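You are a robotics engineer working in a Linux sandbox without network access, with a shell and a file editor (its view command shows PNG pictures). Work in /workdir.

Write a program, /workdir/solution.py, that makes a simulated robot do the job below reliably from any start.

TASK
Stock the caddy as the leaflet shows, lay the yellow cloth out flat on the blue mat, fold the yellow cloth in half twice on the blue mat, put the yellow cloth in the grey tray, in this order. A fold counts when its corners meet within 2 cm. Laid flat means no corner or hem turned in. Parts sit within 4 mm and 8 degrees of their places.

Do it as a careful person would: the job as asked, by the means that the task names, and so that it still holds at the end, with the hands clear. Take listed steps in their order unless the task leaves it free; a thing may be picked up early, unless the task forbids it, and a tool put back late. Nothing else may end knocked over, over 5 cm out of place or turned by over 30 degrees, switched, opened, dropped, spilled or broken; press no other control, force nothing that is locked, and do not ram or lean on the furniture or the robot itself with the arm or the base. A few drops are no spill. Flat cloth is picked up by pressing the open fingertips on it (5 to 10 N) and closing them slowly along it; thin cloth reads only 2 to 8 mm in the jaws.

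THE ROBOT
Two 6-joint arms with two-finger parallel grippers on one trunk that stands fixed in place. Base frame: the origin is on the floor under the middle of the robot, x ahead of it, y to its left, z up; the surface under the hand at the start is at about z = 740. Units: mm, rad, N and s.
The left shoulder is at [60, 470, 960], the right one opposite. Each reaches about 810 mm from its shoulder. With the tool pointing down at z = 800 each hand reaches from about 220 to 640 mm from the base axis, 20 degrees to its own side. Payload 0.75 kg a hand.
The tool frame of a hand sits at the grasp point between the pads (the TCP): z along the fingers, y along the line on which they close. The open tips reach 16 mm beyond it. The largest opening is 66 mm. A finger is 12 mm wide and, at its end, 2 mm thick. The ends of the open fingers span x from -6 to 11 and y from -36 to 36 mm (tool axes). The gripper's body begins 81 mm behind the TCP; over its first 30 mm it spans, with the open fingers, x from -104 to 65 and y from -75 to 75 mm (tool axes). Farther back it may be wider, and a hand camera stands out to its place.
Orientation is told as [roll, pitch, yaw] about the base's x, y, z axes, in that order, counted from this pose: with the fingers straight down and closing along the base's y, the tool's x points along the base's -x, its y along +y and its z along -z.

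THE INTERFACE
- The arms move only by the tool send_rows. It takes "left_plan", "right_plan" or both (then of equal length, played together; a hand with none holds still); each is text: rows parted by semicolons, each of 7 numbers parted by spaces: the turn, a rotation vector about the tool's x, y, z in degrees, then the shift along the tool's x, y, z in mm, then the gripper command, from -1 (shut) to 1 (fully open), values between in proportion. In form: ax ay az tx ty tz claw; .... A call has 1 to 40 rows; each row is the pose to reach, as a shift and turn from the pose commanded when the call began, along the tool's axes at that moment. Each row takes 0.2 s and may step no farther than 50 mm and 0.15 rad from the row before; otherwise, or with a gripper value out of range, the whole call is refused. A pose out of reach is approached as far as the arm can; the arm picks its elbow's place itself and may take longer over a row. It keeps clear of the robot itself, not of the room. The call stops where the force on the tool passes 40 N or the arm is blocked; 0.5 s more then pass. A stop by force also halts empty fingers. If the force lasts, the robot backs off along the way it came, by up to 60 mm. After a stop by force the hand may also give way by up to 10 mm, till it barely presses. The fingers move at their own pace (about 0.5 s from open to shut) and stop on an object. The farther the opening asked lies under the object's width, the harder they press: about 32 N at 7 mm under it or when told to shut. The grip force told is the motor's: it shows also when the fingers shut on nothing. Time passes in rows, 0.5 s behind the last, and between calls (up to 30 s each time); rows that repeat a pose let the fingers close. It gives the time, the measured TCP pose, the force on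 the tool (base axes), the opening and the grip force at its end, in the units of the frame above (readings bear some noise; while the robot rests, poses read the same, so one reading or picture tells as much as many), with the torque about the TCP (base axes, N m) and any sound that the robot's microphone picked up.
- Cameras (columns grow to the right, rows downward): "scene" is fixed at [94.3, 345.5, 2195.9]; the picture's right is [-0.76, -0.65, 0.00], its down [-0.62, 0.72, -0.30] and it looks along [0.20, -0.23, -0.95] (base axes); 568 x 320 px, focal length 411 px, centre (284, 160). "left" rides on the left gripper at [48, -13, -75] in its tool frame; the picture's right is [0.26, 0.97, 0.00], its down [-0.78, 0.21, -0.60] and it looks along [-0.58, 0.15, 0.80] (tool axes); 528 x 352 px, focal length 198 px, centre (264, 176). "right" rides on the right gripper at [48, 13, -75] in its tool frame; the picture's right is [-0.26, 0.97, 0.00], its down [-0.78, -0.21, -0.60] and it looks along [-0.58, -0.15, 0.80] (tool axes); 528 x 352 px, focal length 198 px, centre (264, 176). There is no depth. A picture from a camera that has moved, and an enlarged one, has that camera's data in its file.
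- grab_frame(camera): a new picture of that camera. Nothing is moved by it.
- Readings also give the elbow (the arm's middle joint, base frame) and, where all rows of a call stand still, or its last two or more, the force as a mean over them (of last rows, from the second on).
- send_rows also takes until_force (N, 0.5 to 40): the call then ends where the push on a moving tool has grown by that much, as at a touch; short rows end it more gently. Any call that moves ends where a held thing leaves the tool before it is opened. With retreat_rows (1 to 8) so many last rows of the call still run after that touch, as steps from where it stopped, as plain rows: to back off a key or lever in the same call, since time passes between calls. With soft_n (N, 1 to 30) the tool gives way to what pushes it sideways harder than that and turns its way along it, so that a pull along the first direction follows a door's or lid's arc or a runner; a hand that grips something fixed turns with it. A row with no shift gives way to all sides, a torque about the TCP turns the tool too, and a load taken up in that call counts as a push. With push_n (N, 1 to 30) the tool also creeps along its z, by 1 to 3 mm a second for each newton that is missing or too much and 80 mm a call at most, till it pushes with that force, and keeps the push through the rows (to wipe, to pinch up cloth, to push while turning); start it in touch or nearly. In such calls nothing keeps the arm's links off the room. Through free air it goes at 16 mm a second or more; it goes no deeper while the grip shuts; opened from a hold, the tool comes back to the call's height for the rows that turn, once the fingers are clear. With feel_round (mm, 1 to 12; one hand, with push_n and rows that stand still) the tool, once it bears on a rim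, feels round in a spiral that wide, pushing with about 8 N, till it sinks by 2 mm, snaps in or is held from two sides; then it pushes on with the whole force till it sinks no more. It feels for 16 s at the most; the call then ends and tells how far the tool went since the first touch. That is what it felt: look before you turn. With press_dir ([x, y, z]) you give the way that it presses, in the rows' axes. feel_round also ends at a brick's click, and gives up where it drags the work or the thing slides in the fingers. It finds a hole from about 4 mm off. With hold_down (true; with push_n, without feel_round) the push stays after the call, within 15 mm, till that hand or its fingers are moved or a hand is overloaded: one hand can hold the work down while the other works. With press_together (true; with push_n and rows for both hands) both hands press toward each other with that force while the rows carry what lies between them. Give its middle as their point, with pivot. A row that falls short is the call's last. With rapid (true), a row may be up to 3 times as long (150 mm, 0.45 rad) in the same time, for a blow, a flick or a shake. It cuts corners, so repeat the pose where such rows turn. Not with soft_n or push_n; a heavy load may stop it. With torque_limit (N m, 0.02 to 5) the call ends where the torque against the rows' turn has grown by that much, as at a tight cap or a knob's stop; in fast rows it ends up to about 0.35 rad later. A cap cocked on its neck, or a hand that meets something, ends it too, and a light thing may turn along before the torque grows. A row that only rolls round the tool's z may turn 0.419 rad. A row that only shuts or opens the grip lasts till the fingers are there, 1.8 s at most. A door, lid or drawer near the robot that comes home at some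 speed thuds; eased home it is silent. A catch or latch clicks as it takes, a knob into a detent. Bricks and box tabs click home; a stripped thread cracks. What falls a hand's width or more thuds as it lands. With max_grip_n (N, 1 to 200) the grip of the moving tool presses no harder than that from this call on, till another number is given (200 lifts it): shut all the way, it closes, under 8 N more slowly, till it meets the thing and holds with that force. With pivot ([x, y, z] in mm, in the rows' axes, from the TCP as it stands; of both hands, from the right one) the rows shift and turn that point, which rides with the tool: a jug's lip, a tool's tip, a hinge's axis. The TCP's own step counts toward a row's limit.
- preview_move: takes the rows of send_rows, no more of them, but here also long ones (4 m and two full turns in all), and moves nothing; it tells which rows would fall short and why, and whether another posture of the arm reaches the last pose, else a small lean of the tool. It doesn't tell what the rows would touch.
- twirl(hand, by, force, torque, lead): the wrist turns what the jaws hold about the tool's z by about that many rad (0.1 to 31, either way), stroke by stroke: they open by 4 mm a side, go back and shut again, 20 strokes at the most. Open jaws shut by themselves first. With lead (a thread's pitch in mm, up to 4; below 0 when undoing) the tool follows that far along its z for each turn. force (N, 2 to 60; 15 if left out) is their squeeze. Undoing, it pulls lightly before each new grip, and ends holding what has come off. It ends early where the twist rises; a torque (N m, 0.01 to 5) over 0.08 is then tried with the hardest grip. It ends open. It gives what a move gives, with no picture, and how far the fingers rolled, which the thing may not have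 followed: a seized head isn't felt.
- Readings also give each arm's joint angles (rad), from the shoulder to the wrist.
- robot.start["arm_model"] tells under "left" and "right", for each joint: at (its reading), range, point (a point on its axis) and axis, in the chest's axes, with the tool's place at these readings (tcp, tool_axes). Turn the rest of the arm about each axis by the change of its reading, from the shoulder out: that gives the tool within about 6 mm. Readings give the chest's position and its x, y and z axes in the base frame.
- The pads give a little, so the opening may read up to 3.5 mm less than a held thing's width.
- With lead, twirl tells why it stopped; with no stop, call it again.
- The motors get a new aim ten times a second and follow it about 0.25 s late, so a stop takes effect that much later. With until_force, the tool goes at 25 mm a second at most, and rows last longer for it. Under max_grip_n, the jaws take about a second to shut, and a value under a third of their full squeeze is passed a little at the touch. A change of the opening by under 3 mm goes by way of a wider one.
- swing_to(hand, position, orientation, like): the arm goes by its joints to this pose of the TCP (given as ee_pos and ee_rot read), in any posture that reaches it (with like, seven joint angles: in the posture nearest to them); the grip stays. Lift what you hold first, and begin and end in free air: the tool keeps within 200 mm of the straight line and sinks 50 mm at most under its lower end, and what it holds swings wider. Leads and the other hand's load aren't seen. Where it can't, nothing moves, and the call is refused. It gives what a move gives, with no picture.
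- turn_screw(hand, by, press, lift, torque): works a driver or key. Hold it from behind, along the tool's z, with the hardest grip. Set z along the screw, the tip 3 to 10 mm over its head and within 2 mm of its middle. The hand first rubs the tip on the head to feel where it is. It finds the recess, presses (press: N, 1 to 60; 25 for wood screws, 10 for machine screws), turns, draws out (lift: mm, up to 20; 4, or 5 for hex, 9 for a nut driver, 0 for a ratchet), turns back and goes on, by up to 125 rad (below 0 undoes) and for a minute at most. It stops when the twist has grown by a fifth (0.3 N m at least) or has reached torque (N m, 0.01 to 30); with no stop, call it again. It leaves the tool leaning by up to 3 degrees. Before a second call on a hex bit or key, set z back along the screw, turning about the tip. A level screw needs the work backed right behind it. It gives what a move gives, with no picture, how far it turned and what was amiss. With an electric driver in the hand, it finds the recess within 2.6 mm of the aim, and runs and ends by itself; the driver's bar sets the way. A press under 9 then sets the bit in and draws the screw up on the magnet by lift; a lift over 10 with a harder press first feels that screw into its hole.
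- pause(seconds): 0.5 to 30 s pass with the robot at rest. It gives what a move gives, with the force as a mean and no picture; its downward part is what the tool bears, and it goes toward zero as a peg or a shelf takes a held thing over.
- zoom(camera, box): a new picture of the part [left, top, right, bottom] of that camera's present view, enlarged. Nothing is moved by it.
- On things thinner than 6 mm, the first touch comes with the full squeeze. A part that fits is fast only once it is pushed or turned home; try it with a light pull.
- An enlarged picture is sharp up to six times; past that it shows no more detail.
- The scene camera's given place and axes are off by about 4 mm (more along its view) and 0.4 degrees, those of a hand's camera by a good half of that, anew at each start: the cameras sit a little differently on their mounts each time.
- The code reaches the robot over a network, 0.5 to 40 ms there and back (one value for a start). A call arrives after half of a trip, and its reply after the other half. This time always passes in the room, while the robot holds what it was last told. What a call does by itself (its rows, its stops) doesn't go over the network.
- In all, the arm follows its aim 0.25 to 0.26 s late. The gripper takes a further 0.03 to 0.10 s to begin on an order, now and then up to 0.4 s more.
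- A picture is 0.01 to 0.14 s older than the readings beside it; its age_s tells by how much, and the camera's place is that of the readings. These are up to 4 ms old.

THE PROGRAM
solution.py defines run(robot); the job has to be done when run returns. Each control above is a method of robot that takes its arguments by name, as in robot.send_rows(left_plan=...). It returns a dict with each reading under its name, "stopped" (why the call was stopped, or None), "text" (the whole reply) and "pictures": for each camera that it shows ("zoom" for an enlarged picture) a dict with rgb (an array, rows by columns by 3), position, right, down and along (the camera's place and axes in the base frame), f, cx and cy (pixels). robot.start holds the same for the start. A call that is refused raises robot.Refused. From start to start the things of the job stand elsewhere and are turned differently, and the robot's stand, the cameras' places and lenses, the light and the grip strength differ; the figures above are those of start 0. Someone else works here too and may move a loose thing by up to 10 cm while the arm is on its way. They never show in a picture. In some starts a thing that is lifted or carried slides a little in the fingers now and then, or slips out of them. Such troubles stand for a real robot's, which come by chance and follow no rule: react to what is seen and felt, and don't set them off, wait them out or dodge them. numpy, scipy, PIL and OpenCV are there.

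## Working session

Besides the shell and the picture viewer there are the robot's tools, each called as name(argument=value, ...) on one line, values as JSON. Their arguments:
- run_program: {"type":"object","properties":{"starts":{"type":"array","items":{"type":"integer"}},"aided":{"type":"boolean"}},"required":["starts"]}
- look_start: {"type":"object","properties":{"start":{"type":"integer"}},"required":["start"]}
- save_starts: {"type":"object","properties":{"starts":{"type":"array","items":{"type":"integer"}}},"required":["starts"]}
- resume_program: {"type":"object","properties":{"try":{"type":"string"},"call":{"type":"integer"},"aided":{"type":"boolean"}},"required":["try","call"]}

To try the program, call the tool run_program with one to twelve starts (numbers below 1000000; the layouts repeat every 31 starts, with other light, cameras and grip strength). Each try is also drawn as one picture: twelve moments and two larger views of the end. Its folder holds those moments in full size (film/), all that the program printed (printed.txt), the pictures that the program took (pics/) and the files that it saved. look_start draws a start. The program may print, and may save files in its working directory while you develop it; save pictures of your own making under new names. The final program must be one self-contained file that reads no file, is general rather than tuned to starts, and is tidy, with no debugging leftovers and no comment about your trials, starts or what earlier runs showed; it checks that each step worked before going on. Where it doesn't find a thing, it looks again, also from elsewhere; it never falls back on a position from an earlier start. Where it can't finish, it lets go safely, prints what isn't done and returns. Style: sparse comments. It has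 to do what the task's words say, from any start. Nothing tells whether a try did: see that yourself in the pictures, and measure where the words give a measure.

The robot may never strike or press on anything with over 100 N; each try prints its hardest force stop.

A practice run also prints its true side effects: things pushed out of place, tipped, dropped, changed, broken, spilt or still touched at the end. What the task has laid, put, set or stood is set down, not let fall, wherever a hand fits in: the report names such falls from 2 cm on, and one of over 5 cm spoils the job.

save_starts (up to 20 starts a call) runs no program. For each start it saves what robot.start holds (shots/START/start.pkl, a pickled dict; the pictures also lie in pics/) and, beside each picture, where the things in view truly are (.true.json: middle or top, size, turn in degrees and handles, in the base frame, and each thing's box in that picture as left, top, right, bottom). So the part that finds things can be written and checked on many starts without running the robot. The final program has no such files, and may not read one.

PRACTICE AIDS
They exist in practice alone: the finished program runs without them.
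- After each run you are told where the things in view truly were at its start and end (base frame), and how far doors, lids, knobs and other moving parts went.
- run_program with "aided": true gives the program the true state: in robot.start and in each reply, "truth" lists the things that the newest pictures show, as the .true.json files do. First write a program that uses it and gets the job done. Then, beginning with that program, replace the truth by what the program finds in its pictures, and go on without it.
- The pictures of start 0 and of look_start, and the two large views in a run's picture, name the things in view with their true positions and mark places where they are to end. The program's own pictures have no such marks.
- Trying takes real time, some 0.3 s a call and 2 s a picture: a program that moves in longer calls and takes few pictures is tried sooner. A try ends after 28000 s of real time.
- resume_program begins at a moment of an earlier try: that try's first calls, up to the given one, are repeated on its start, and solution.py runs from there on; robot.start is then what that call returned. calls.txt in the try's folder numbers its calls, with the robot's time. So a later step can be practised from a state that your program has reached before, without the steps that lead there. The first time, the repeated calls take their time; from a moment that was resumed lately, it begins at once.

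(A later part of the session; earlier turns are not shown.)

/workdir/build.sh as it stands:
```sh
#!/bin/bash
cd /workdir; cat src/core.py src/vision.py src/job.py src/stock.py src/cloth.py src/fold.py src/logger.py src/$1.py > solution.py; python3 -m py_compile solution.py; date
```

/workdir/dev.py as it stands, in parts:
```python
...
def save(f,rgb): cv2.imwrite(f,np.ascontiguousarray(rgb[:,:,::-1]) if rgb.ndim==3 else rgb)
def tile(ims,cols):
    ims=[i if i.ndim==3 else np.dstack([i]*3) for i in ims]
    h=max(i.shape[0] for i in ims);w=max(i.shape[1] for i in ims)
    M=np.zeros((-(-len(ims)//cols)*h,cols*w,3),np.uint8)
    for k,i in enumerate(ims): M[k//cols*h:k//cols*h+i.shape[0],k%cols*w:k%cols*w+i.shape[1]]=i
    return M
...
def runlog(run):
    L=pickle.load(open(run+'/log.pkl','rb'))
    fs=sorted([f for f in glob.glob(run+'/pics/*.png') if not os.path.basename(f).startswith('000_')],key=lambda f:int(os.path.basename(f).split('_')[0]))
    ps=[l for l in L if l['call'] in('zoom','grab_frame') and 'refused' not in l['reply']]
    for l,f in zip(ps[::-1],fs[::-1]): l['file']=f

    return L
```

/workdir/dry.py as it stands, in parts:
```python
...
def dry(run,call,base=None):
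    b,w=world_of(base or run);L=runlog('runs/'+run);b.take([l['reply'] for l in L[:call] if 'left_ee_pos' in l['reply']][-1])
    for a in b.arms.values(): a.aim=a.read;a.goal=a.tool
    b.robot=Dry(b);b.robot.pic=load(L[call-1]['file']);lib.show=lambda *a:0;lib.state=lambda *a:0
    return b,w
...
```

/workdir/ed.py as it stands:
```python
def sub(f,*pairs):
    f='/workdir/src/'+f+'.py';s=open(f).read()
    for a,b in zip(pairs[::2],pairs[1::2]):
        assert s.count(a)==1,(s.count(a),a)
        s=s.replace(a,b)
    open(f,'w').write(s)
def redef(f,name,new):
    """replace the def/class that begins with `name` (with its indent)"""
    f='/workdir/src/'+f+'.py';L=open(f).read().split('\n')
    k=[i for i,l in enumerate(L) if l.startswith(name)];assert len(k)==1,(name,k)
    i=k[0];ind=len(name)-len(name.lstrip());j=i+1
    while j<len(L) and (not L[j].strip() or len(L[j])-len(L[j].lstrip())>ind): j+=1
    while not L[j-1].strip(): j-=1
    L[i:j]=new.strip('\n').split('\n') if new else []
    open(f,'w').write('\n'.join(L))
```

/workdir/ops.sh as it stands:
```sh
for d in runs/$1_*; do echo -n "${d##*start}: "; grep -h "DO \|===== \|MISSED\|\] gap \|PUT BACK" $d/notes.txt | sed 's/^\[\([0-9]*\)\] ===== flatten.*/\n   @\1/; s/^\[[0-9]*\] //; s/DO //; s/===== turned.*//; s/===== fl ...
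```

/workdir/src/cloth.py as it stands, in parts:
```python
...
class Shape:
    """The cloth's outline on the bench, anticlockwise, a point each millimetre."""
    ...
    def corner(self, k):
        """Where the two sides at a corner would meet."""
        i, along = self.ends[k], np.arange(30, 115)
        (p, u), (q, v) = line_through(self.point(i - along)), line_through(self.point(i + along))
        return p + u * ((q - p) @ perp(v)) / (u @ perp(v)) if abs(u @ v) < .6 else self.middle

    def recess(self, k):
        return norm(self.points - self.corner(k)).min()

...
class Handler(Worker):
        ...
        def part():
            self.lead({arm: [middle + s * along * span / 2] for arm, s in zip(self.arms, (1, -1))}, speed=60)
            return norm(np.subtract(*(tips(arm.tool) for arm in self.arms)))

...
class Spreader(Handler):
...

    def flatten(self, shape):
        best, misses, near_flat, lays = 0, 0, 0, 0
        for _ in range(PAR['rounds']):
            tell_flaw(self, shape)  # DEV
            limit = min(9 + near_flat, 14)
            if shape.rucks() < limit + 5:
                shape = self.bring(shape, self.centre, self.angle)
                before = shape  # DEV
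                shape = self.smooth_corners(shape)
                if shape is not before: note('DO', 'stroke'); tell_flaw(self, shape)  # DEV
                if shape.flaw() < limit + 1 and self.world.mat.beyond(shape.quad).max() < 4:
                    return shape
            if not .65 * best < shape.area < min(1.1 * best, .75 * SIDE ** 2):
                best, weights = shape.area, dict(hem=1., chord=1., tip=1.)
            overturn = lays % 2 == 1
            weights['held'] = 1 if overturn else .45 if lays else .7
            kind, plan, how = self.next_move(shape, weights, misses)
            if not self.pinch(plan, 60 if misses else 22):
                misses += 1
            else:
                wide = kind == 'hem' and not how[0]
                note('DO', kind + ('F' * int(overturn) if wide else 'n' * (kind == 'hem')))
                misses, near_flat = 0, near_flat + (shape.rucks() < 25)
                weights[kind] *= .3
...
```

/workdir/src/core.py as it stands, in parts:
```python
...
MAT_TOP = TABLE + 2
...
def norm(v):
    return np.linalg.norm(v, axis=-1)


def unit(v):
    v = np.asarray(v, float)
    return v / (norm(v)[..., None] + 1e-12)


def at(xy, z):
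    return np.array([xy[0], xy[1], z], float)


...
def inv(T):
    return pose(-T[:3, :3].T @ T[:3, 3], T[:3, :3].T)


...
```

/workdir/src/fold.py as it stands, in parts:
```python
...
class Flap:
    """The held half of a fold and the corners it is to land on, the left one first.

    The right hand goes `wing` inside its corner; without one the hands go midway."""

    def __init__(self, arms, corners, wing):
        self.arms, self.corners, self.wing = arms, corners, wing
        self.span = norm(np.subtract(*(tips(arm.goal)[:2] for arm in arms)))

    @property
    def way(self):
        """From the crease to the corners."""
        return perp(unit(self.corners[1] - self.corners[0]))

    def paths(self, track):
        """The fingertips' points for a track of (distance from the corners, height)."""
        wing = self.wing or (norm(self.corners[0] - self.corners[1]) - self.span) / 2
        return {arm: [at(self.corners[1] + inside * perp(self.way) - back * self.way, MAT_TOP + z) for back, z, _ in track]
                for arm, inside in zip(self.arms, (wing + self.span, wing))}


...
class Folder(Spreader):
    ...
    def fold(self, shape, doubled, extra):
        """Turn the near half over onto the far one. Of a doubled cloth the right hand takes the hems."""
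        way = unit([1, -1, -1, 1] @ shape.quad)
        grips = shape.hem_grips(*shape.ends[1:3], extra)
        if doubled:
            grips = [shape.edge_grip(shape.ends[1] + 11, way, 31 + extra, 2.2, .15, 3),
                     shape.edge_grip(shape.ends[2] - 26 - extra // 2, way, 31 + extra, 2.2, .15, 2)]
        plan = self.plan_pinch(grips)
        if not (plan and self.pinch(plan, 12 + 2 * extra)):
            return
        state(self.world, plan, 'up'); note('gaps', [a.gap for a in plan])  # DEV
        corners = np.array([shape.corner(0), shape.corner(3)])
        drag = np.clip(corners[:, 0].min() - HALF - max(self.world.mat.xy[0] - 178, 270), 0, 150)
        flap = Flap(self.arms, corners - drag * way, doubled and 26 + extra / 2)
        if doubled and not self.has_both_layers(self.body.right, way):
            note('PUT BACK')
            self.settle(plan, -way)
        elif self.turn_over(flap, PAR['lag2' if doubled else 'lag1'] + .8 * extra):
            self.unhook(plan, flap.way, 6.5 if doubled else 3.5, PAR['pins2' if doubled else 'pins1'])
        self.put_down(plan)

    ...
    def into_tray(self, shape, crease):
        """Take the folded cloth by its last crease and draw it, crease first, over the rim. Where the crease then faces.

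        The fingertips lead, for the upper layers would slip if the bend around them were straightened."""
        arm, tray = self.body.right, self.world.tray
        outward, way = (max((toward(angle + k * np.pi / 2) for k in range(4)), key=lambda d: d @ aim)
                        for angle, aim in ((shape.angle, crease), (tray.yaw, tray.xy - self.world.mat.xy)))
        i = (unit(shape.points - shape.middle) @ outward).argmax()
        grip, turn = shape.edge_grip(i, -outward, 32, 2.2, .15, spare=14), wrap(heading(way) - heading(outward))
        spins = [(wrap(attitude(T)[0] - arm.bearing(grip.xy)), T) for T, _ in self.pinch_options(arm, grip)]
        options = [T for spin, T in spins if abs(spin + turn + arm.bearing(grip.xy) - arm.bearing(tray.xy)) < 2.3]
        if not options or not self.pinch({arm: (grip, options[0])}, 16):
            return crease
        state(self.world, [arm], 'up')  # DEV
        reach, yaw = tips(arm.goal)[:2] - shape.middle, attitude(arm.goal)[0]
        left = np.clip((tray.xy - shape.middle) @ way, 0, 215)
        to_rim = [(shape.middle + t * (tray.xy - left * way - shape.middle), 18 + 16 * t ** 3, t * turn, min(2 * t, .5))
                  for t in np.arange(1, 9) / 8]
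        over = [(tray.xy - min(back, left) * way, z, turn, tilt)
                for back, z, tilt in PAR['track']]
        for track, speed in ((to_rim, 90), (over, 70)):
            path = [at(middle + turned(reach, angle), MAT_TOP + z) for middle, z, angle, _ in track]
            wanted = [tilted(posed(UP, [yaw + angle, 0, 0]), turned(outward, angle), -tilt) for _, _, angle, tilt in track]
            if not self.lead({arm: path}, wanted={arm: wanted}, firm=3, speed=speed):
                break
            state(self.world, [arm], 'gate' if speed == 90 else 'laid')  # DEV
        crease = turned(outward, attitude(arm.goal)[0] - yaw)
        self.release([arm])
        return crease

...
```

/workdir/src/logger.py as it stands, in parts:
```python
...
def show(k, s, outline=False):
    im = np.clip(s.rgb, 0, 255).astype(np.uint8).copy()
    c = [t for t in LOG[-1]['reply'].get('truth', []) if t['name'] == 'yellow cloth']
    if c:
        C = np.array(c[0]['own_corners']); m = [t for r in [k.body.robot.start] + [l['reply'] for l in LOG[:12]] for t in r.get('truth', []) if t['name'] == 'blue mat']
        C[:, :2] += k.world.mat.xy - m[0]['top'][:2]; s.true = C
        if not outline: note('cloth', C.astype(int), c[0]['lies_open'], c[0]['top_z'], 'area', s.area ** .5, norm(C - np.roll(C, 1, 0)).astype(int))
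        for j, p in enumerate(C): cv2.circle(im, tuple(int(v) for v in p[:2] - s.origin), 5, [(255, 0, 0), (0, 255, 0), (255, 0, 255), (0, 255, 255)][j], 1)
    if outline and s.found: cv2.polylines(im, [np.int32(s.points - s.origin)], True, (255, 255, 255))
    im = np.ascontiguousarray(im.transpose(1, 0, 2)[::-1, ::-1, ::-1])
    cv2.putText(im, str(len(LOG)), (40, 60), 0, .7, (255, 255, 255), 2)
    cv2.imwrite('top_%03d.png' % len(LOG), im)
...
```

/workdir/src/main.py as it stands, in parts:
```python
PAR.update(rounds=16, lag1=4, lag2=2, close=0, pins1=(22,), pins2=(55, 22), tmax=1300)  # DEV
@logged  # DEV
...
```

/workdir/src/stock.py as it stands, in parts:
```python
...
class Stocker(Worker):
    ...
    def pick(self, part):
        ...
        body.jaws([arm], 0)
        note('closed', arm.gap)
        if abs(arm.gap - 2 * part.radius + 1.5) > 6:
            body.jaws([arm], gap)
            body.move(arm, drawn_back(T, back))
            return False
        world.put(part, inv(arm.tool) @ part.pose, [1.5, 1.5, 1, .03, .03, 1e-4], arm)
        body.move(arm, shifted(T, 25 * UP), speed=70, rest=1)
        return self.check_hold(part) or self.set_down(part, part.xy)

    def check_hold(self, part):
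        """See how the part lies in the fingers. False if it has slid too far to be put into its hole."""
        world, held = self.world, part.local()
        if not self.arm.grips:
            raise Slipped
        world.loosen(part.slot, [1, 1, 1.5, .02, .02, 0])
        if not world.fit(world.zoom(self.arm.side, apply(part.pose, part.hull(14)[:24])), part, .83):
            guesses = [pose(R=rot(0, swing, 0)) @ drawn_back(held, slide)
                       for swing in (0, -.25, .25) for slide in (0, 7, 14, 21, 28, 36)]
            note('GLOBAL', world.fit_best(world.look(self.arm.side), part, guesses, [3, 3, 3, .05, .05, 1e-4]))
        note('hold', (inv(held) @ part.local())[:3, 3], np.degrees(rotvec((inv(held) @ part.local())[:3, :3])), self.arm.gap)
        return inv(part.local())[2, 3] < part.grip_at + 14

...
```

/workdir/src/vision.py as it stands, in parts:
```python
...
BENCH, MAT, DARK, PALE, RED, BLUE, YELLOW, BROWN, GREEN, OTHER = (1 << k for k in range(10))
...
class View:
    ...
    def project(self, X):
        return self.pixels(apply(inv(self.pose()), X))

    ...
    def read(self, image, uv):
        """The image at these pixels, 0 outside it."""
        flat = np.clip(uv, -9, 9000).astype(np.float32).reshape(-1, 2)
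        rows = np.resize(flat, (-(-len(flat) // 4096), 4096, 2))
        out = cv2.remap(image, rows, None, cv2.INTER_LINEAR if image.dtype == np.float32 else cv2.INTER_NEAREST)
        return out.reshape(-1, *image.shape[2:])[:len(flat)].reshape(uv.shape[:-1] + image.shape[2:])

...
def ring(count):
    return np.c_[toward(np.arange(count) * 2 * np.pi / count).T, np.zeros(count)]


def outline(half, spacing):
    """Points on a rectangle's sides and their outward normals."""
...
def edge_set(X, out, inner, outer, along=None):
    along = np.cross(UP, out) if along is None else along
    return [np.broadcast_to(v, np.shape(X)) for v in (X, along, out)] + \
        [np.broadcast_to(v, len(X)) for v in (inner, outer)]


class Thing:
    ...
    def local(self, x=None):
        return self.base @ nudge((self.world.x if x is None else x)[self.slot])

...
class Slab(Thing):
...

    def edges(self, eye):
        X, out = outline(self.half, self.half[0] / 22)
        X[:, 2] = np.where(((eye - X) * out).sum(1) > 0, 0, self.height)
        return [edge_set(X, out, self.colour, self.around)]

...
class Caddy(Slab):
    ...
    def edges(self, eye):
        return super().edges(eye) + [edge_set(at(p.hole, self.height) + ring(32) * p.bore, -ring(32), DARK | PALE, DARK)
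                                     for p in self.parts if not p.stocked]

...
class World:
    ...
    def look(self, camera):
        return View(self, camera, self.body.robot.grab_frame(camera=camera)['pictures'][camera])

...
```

```bash
cd /workdir && python3 - <<'E'
from ed import *
sub('fold',"PAR['track']",'((160, 44, .8), (120, 50, .8), (55, 50, .8), (10, 42, .8), (-3, 20, 0))')
E
bash ops.sh 104; cat src/job.py
```

```text
170:  @206 tip ch hemn s FLAT FOLD1( 8 274 4 273 ) g3:140,284 g4:137,284 FOLD2(29 18 3 10 ) g34:140,156 @322 tip ch hemn hem s hemF s hem s hemF s hem s hemF s hem s hemF s hem s hemF s hem 
171:  @200 tip hemn hem s FLAT FOLD1( 8 274 7 273 ) g2:137,278 g10:141,278 FOLD2( 9 20 4 13 ) g19:149,141 @320 tip hemn hemn ch hemn s FLAT FOLD1( 7 271 17 282 ) g2:133,283 g19:139,283 FOLD2(17 5 23 7 ) g21:148,142 @480 tip ch ch hemn ch tip hemn hem hemF s hem 
172:  @269 tip ch hemn hem hemF s FLAT FOLD1(279 3 282 5 ) g2:134,285 g4:138,285 FOLD2( 8 4 11 11 ) g11:146,139 TRAY( 7 5 21 13 ) g39:141,150 @449 tip hemn hemn s hem s hemF s FLAT FOLD1( 15 279 6 264 ) g12:138,284 g6:139,284 FOLD2(2 7 5 9 ) g3:143,141 TRAY( 1 8 12 9 ) g17:143,144 
174:  @204 tip ch hemn hem FLAT FOLD1( 16 280 9 279 ) g2:141,284 g12:140,284 FOLD2(22 25 47 43 ) g27:158,149 @374 tip ch ch x hemn hemn hem s FLAT FOLD1( 11 265 26 279 ) g25:139,287 @594 hemn ch hemn 
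186:  @198 tip x ch hemn hem hemF FLAT FOLD1( 11 277 5 269 ) g18:140,282 g11:141,282 FOLD2( 9 13 27 23 ) g31:146,150 @370 tip tip hemn hemn hemn ch hemn hemn x ch tip x ch tip tip tip 
187: 
188: 
189:  @198 tip ch hemn s FLAT FOLD1( 21 270 10 278 ) g3:143,280 g2:139,280 FOLD2(28 29 9 4 ) g30:158,142 @323 tip ch tip ch hemn hemn ch hemn s FLAT FOLD1( 18 269 8 271 ) g28:138,283 @520 hemn hem s hemF s FLAT FOLD1( 4 278 5 271 ) g11:140,284 g2:141,284 FOLD2( 7 10 2 8 ) g11:149,144 
190:  @198 tip ch hemn FLAT FOLD1( 10 275 11 275 ) g17:139,281 g5:139,281 FOLD2( 5 14 9 4 ) g11:145,140 TRAY( 6 13 7 6 ) g18:143,149 
191:  @198 tip hemn hemn ch hemn hem hemF s FLAT FOLD1( 13 277 16 275 ) g14:140,281 g2:143,281 PUT BACK FOLD2( 4 21 11 13 ) g17:143,143 @409 tip tip tip ch hemn hem s FLAT FOLD1(271 7 279 17 ) g22:137,280 g5:140,280 FOLD2(14 12 8 8 ) g10:142,142 TRAY(13 22 16 7 ) g22:153,144 @596 tip hemn hemn hem 
192:  @229 tip ch hemn s FLAT FOLD1( 9 271 3 276 ) g3:136,282 g6:141,282 FOLD2(11 22 9 5 ) g21:151,141 @357 x tip tip ch hemn hem s hemF s FLAT FOLD1( 6 273 5 275 ) g3:142,285 g8:140,285 FOLD2(6 6 5 6 ) g11:148,142 TRAY(19 19 4 4 ) g30:146,151 @575 tip hemn ch hemn ch tip ch 
193:  @198 tip ch hemn hem hemF hem s x s hemF hem hemF s hem s hemF hem hemF hem hemF 


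# ---------------------------------------------------------------- looking round

HIGH = TABLE + 290


class Worker:
    def __init__(self, body, world):
        self.body, self.world = body, world

    def room(self, arm, T, gap, ignore=()):
        """The least distance of hand, forearm and load, at this pose, from the other things."""
        X = arm.shape(T, gap, 1)
        X += [apply(T @ p.local(), p.hull(16)) for p in self.world.parts if p.holder is arm and p not in ignore]
        return self.world.clearance(np.vstack(X), ignore)

    def way_to(self, arm, T):
        """Up, across above whatever stands between, and down to T."""
        A = arm.goal
        for z in np.arange(max(min(A[2, 3], T[2, 3]), TABLE + 50), HIGH + 200, 25):
            up, over = (arm.within_reach(shifted(P, max(0, z - P[2, 3]) * UP)) for P in (A, T))
            way = [up] + arm.route(up, over)
            if z > HIGH or all(self.room(arm, P, OPEN) > 16 for P in way[1:-1]):
                return way + [T]
        return arm.route(A, T)

    def travel_all(self, poses, **options):
        """Go together; if that is cut short, back away from the other hand and go one by one."""
        def go(arms):
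            return self.body.follow({arm: self.way_to(arm, poses[arm]) for arm in arms}, **{'speed': 230., **options})

        for arm in poses:
            arm.trim *= .5
        if not go(poses):
            note('UNJAM')
            for arm in poses:
                self.body.move(arm, shifted(arm.goal, at(25 * unit(arm.shoulder - arm.goal[:3, 3]), 30)), speed=80)
                go([arm])
        for arm in poses:
            if arm.adrift and arm.goal[2, 3] > TABLE + 150:
                with contextlib.suppress(self.body.robot.Refused):
                    self.body.swing(arm, arm.goal)

    def travel(self, arm, T, **options):
        self.travel_all({arm: T}, rest=1, **options)

    def park(self, arm):
        self.travel(arm, arm.pointing(at(arm.shoulder[:2] * [1, 1.35] + [270, 0], HIGH)))

    def find_mat(self):
        mat = self.world.mat
        if not (self.locate(mat, [self.world.look('scene')])
                or any(self.locate(mat, self.sweep(self.body.left, [station])[:1])
                       for station in ((-.9, 500, 0), (-.7, 420, .8), (-1.1, 420, -.8)))):
            raise Failed('the blue mat was not found')

    def calibrate(self, arm):
        """Look at the mat in several postures to learn how arm and camera truly stand."""
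        world, views, fitted = self.world, [], 0
        out = toward(arm.bearing(world.mat.xy))
        distance = norm(world.mat.xy - arm.shoulder[:2])
        for back, aside, z, spin, lean in ((90, 110, 300, -1.3, -.1), (170, 0, 400, 0, -.2),
                                           (90, -110, 300, 1.3, -.1), (260, 0, 220, 0, .25)):
            p = at(arm.shoulder[:2] + out * min(distance - back, 500) + perp(out) * aside, TABLE + z)
            self.travel(arm, arm.pointing(p, arm.bearing(p) + spin, lean), opening=OPEN)
            views.append(world.look(arm.side))
            fitted += bool(world.fit(views[-1], world.mat))
        if fitted < 2:
            raise Failed('the %s hand camera does not find the mat' % arm.side)
        return views

    def sweep(self, arm, stations):
        views = []
        for bearing, distance, spin in stations:
            bearing, spin = np.sign(arm.shoulder[1]) * np.array([bearing, spin])
            p = at(arm.shoulder[:2] + toward(bearing) * distance, HIGH + 20)
            self.travel(arm, arm.pointing(p, bearing + spin))
            views += [self.world.look(arm.side)]
        return views + [self.overview()]

    def overview(self):
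        return self.world.zoom('scene', block((TABLE, 230, 800, -120, 640), (TABLE + 120, 230, 800, -120, 640), (2, 2, 2)))

    def locate(self, thing, views, near=None):
        world = self.world
        before = thing.base, world.x.copy(), world.P.copy()
        if world.search(thing, views, near):
            if isinstance(thing, Leaflet) or any([world.fit(view, thing, .45) for view in views]):
                return True
        thing.base, world.x[:], world.P = before
        return False

    def seek(self, thing):
        """Look for a thing from more and more places."""
        views = []
        for stations in ([(-.9, 470, 0), (-.1, 400, 0)], [(-.5, 560, .9), (-1.1, 300, -.6), (.2, 500, -1)]):
            views += self.sweep(self.body.right if thing is self.world.tray else self.body.left, stations)
            if self.locate(thing, views):
                return views
        raise Failed('the %s was not found' % thing.name)

    def refresh(self, views, *others):
        """Follow whatever has been moved since it was last seen."""
        world = self.world
        for thing in world.things[3:]:
            if thing.base is not None and not (thing.holder or thing.stocked or thing in others) \
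                    and world.gone(thing, views):
                note('GONE', thing.name)
                self.locate(thing, views, thing.xy)
        for part in world.parts:
            if part.stocked:
                world.put(part, pose(world.caddy.seat(part)))

    def survey(self):
        body, world = self.body, self.world
        for arm in body.arms.values():
            body.swing(arm, arm.tool)
        self.park(body.right)
        self.find_mat()
        views = self.calibrate(body.left)
        views = self.sweep(body.left, [(-.5, 520, .3), (0, 480, -.4), (0, 250, -.3)]) + views + [world.look('scene')]
        world.fit(views[-1], world.mat)
        for thing in world.things[1:]:
            if not self.locate(thing, views) and thing is not world.tray:
                self.seek(thing)
        return views  # DEV
```

```bash
cd /workdir && for k in 170 193; do grep -h "\] flaw\|DO " runs/104_start$k/notes.txt | sed 's/over.*//; s/\. */ /g; s/\[ */[/g;s/flaw//;s/\[[0-9]*\] DO//' | awk '{ if ($0 ~ /\[/) print $1,$2,$9,$10,$11,$12; else print }' | tr '\n' ' ' | sed 's/  */ /g'; echo; done; cat cc2.py | head -20; cat sq.py
```

```text
[206] 209 [49 49 27 9 tip [221] 221 [22 42 29 29 chord [239] 123 [18 8 3 1 hemn [258] -1 [9 7 6 3 stroke [264] -1 [6 6 6 3 [322] 205 [1 6 5 21 tip [337] 156 [38 23 56 35 chord [360] 97 [0 2 5 57 hemn [381] 30 [18 5 6 2 hem [399] 3 [21 3 4 10 stroke [409] 3 [19 2 3 1 hemF [430] 5 [0 19 3 2 stroke [436] 4 [2 15 3 2 hem [451] -1 [3 18 4 2 stroke [457] -1 [4 14 4 3 hemF [476] -2 [19 4 1 1 stroke [482] -1 [18 4 1 1 hem [497] -0 [23 3 2 3 stroke [503] 0 [21 3 2 3 hemF [519] 2 [1 21 2 3 stroke [525] 0 [1 18 2 3 hem [543] -2 [2 21 2 3 stroke [549] -2 [2 16 3 3 hemF [565] 0 [20 4 1 2 stroke [571] -0 [18 3 1 1 hem [590] 1 [22 4 0 4 stroke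 [596] 2 [22 4 0 3 hemF [617] 1 [1 21 1 2 stroke [623] 1 [1 17 1 2 hem 
[198] 197 [32 14 41 56 tip [213] 197 [29 36 36 36 chord [237] 138 [21 1 3 21 hemn [256] 38 [19 1 1 4 hem [274] 30 [5 4 1 4 hemF [293] 27 [9 6 4 6 hem [312] 7 [3 2 2 15 stroke [318] 5 [4 3 2 15 [330] 10 [4 7 5 14 stroke [340] 9 [3 5 6 16 hemF [359] 24 [4 2 2 0 hem [377] 16 [1 1 4 6 hemF [397] 7 [2 16 22 2 stroke [407] 7 [1 16 17 3 hem [422] 5 [4 5 18 7 stroke [428] 4 [4 6 16 6 hemF [447] 26 [8 3 11 16 hem [465] 32 [8 7 1 15 hemF [485] 26 [4 14 21 4 hem [500] 32 [7 15 23 0 hemF 
# cc2.py run:k[:n] ... : corner k through the flatten rounds, at full sharpness
from dry import *
import sys
ims=[]
for a in sys.argv[1:]:
    run,k=a.split(':')[:2];k=int(k);L=runlog('runs/'+run);row=[];held=[]
    for l in open(f'runs/{run}/notes.txt'):
        x=l.split()
        if len(x)>2 and x[1]=='plan': held=[np.array(h[1]) for h in eval(l[l.index('[(',3):])]
        if len(x)>2 and x[1]=='flaw' and float(x[2])<60 and len(row)<6:
            c0=c=int(x[0][1:-1])
            while L[c-1].get('args',{}).get('camera')!='scene': c-=1
            b,w=dry(run,c);v=w.look('scene');S=Shape([v],w.mat.xy,290);mid=S.quad[k]+unit(S.middle-S.quad[k])*22
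            st=np.arange(-50,50,1/1.6);X,Y=np.meshgrid(mid[0]-st,mid[1]-st,indexing='ij')
            im=v.read(v.rgb,v.project(np.dstack([X,Y,0*X+MAT_TOP+2])));y=im[...,0]-im[...,2]>60;m=np.median(im[y],0);im[y]=m+(im[y]-m)*2
            im=np.clip(im,0,255).astype(np.uint8).copy()
            t=[t for t in L[c-1]['reply']['truth'] if t['name']=='yellow cloth'][0];m=[t for t in b.robot.start['truth'] if t['name']=='blue mat'][0]
            C=np.array(t['own_corners'])+at(w.mat.xy-m['top'][:2],0);j=norm(C[:,:2]-mid).argmin();p=(mid-C[j,:2]+50)*1.6
            cv2.circle(im,(int(p[1]),int(p[0])),3,(255,0,0),1)
            cv2.putText(im,'%s c%d z%d r%d'%(run[-2:],j,C[j,2]-742,S.recess(k)),(2,12),0,.42,(255,255,255),1);row.append(im)
# sq.py size cols run:from:to ... : top views labelled with the op that led to them
from dev import *
import sys,re
S=int(sys.argv[1]);ims=[];M=int(os.environ.get('M',70))
for a in sys.argv[3:]:
    r,lo,hi=a.split(':');d=glob.glob('runs/'+r.replace('_','_start'))[0];op=''
    N=[(int(l[1:l.index(']')]),l.split('] ',1)[1]) for l in open(d+'/notes.txt') if re.match(r'\[\d+\] ',l)];prev=0
    T=sorted(glob.glob(d+'/**/top_*.png',recursive=True),key=lambda f:int(f.split('_')[-1][:-4]));T={int(f.split('_')[-1][:-4]):f for f in T}
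    for c,f in T.items():
        op=' '.join(t.split()[1] if t[0]=='D' else 'x' for k,t in N if (t.startswith('DO') and (prev<k<=c if 'stroke' in t else prev<=k<c)) or (t.startswith('MISSED') and prev<=k<c));prev=c
        if int(lo)<=c<=int(hi):
            p=cv2.resize(cv2.imread(f)[M:-M,M:-M,::-1],(S,S),interpolation=cv2.INTER_AREA);cv2.putText(p,'%s:%d %s'%(r[4:],c,op),(3,12),0,.42,(255,255,255),1);ims.append(p)
save('v/a.png',tile(ims,int(sys.argv[2])))
```

```bash
cd /workdir && cat > cc3.py <<'E'
# cc3.py run:call,call.. : the worst corner at those calls
from dry import *
import sys
ims=[]
for a in sys.argv[1:]:
    run,cs=a.split(':');run=run.replace('_','_start');L=runlog('runs/'+run)
    for c in map(int,cs.split(',')):
            c0=c
            while L[c-1].get('args',{}).get('camera')!='scene': c-=1
            b,w=dry(run,c);v=w.look('scene');S=Shape([v],w.mat.xy,290);k=max(range(4),key=S.recess);mid=S.quad[k]+unit(S.middle-S.quad[k])*12
            st=np.arange(-42,42,1/2.2);X,Y=np.meshgrid(mid[0]-st,mid[1]-st,indexing='ij')
            im=v.read(v.rgb,v.project(np.dstack([X,Y,0*X+MAT_TOP+2])));y=im[...,0]-im[...,2]>60;m=np.median(im[y],0);im[y]=m+(im[y]-m)*2.5
            im=np.clip(im,0,255).astype(np.uint8).copy()
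            t=[t for t in L[c-1]['reply']['truth'] if t['name']=='yellow cloth'][0];m=[t for t in b.robot.start['truth'] if t['name']=='blue mat'][0]
            C=np.array(t['own_corners'])+at(w.mat.xy-m['top'][:2],0);j=norm(C[:,:2]-mid).argmin();p=(mid-C[j,:2]+42)*2.2
            cv2.circle(im,(int(p[1]),int(p[0])),3,(255,0,0),1)
            cv2.putText(im,'%d c%d z%d r%d %s'%(c0,j,C[j,2]-742,S.recess(k),t['lies_open']),(2,12),0,.42,(255,255,255),1);ims.append(im)
save('v/a.png',tile(ims,6))
E
python3 cc3.py 104_170:399,409,430,436,451,457,476,482,497,503,519,525 104_193:312,318,397,407,422,428
```

```text
(no output)
```

View /workdir/v/a.png

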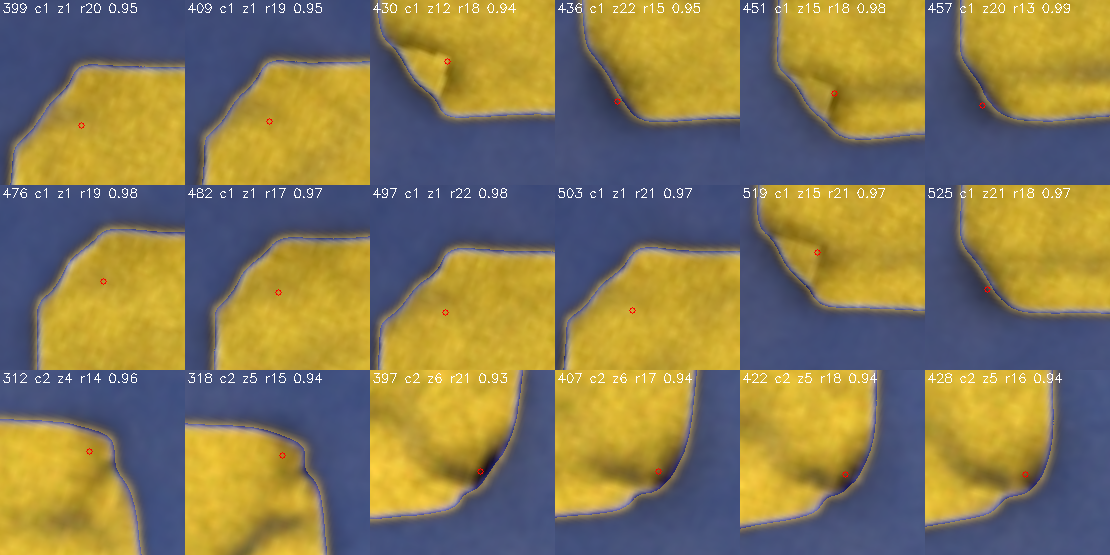

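```bash
cd /workdir && grep -h "hold\|SLIP\|closed\|== \|GLOBAL" runs/104_start188/notes.txt | tail -12 | cut -c1-330; for f in $(grep -l "SLIPPED\|GLOBAL" runs/{089,09,10}*/notes.txt); do echo "$f: $(grep -h "== [a-z]* [a-z]* .*[0-9]$\|\] hold\|SLIPPED" $f | awk '/SLIPPED/{printf "%s SLIP(%s) ",$1,p} /== /{p=$3 $4} /hold/{s=$0; gsub(/[\[\]]/," ",s); split(s,a," "); if (a[5]<-8||a[5]>8) printf "%s %s dz%d gap%d; ",$1,p,a[5],a[9]}')"; done | sed 's/runs.//;s/.notes.txt//'
```

```text
[36] hold [ 0.16 -0.03 -0.29] [-0.06 -0.3   0.  ] 50.80
[47] == flux remover can 67.30
[56] closed 40.90
[58] hold [-1.   -1.    1.07] [ 0.1   0.12 -0.  ] 40.90
[60] hold [-0.11 -0.02  0.19] [-0.05 -0.   -0.  ] 40.90
[63] hold [-0.01  0.04 -0.06] [0.1  0.03 0.  ] 40.90
[74] == lacquer bottle 91.20
[86] closed 36.50
[88] hold [-0.34  0.33  1.41] [ 0.14 -0.08 -0.  ] 36.50
[91] GLOBAL 1.00
[91] hold [ -0.24  -0.87 -25.63] [-0.54  0.44  0.  ] 36.50
[94] SLIPPED time_s: 117.7
089_start99: [33] SLIP(alcoholdispenser) 
090_start103: [61] fluxremover dz-38 gap40; [112] SLIP(lacquerbottle) [131] SLIP(lacquerbottle) 
090_start104: [34] alcoholdispenser dz-44 gap40; 
090_start111: [32] alcoholdispenser dz-25 gap51; 
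091_start125: 
091_start127: [33] SLIP(alcoholdispenser) 
091_start131: 
091_start135: [106] lacquerbottle dz-23 gap36; 
100_start140: 
100_start156: 
100_start157: 
104_start171: 
104_start172: [62] fluxremover dz-19 gap41; [79] fluxremover dz-25 gap41; [96] fluxremover dz-22 gap42; [113] fluxremover dz-21 gap41; 
104_start187: 
104_start188: [91] lacquerbottle dz-25 gap36; [94] SLIP(lacquerbottle) 
104_start192: [32] alcoholdispenser dz-26 gap50; 
```

```bash
cd /workdir && python3 - <<'E'
from ed import *
sub('stock','''    def check_hold(self, part):
        """See how the part lies in the fingers. False if it has slid too far to be put into its hole."""''','''    def check_hold(self, part, play=30):
        """See how the part lies in the fingers. False if it has slid farther than `play`."""''',
'return inv(part.local())[2, 3] < part.grip_at + 14','return inv(part.local())[2, 3] < part.grip_at + play and self.arm.gap > 2 * part.radius - 7.5',
'return self.check_hold(part) or self.set_down','return self.check_hold(part, 14) or self.set_down')
sub('vision','''    def edges(self, eye):
        X, out = outline(self.half, self.half[0] / 22)''','''    def edges(self, eye, sheen=0):
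        X, out = outline(self.half, self.half[0] / 22)''','edge_set(X, out, self.colour, self.around)','edge_set(X, out, self.colour | sheen, self.around)',
'''        return super().edges(eye) + [edge_set(at(p.hole, self.height) + ring(32) * p.bore, -ring(32), DARK | PALE, DARK)
                                     for p in self.parts if not p.stocked]''','''        holes = [at(p.hole, self.height) + ring(32) * p.bore for p in self.parts if not p.stocked]
        return super().edges(eye, PALE) + [edge_set(X, -ring(32), DARK | PALE, DARK) for X in holes]''')
sub('fold','''    The right hand goes `wing` inside its corner; without one the hands go midway."""''','''    The right hand goes `wing` inside its corner. Without one the hands go a little left of midway,
    which spares the lower layer the length it needs to pass round the second crease."""''',
'- self.span) / 2\n','- self.span) / 2 + 6\n','doubled and 26 + extra / 2','doubled and 25 + extra / 2')
sub('main','rounds=16, lag1=4','rounds=24, lag1=6')
sub('cloth','''    def flatten(self, shape):
        best, misses, near_flat, lays = 0, 0, 0, 0''','''    def flatten(self, shape):
        best, misses, near_flat, lays = 0, 0, 0, 0''',
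'limit = min(9 + near_flat, 14)','limit = min(9 + 1.5 * near_flat, 18)',
"weights['held'] = 1 if overturn else .45 if lays else .7","weights['held'] = 1 if overturn else .35 if lays or weights['hem'] < 1 else .7")
E
./build.sh main; cat t.py; timeout 500 python3 t.py 2>&1 | tail -5
```

```text
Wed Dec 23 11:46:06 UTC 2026
from dry import *
import time
exec(open('src/exp29.py').read());PAR.update(BASE,close=0);Folder.unmoved=lambda *a:True
for run,call,fn,a in (('042_start45',5,'fold',[0,0]),('042_start45',26,'fold',[1,0]),('042_start45',26,'turn_strip',[])):
    b,w=dry(run,call,'032_start45');f=Folder(b,w);NOTES.clear()
    s=f.see();t=time.time()
    try: getattr(f,fn)(s,*a)
    except Failed: pass
    print('---',run,fn,time.time()-t,*[n[:130] for n in NOTES if any(k in n for k in('plan','steer','slid','site'))],sep='\n')
[0] site 1.73 [445.02  -9.67] 0.00
[0] slid right [0 0 0] [ -4.59  -5.44 -12.3 ]
[0] slid right [0 0 0] [ -4.4   -5.43 -12.36]
[0] slid right [0 0 0] [ -4.4   -5.43 -12.36]
[0] slid right [0 0 0] [ -4.4   -5.43 -12.36]
```

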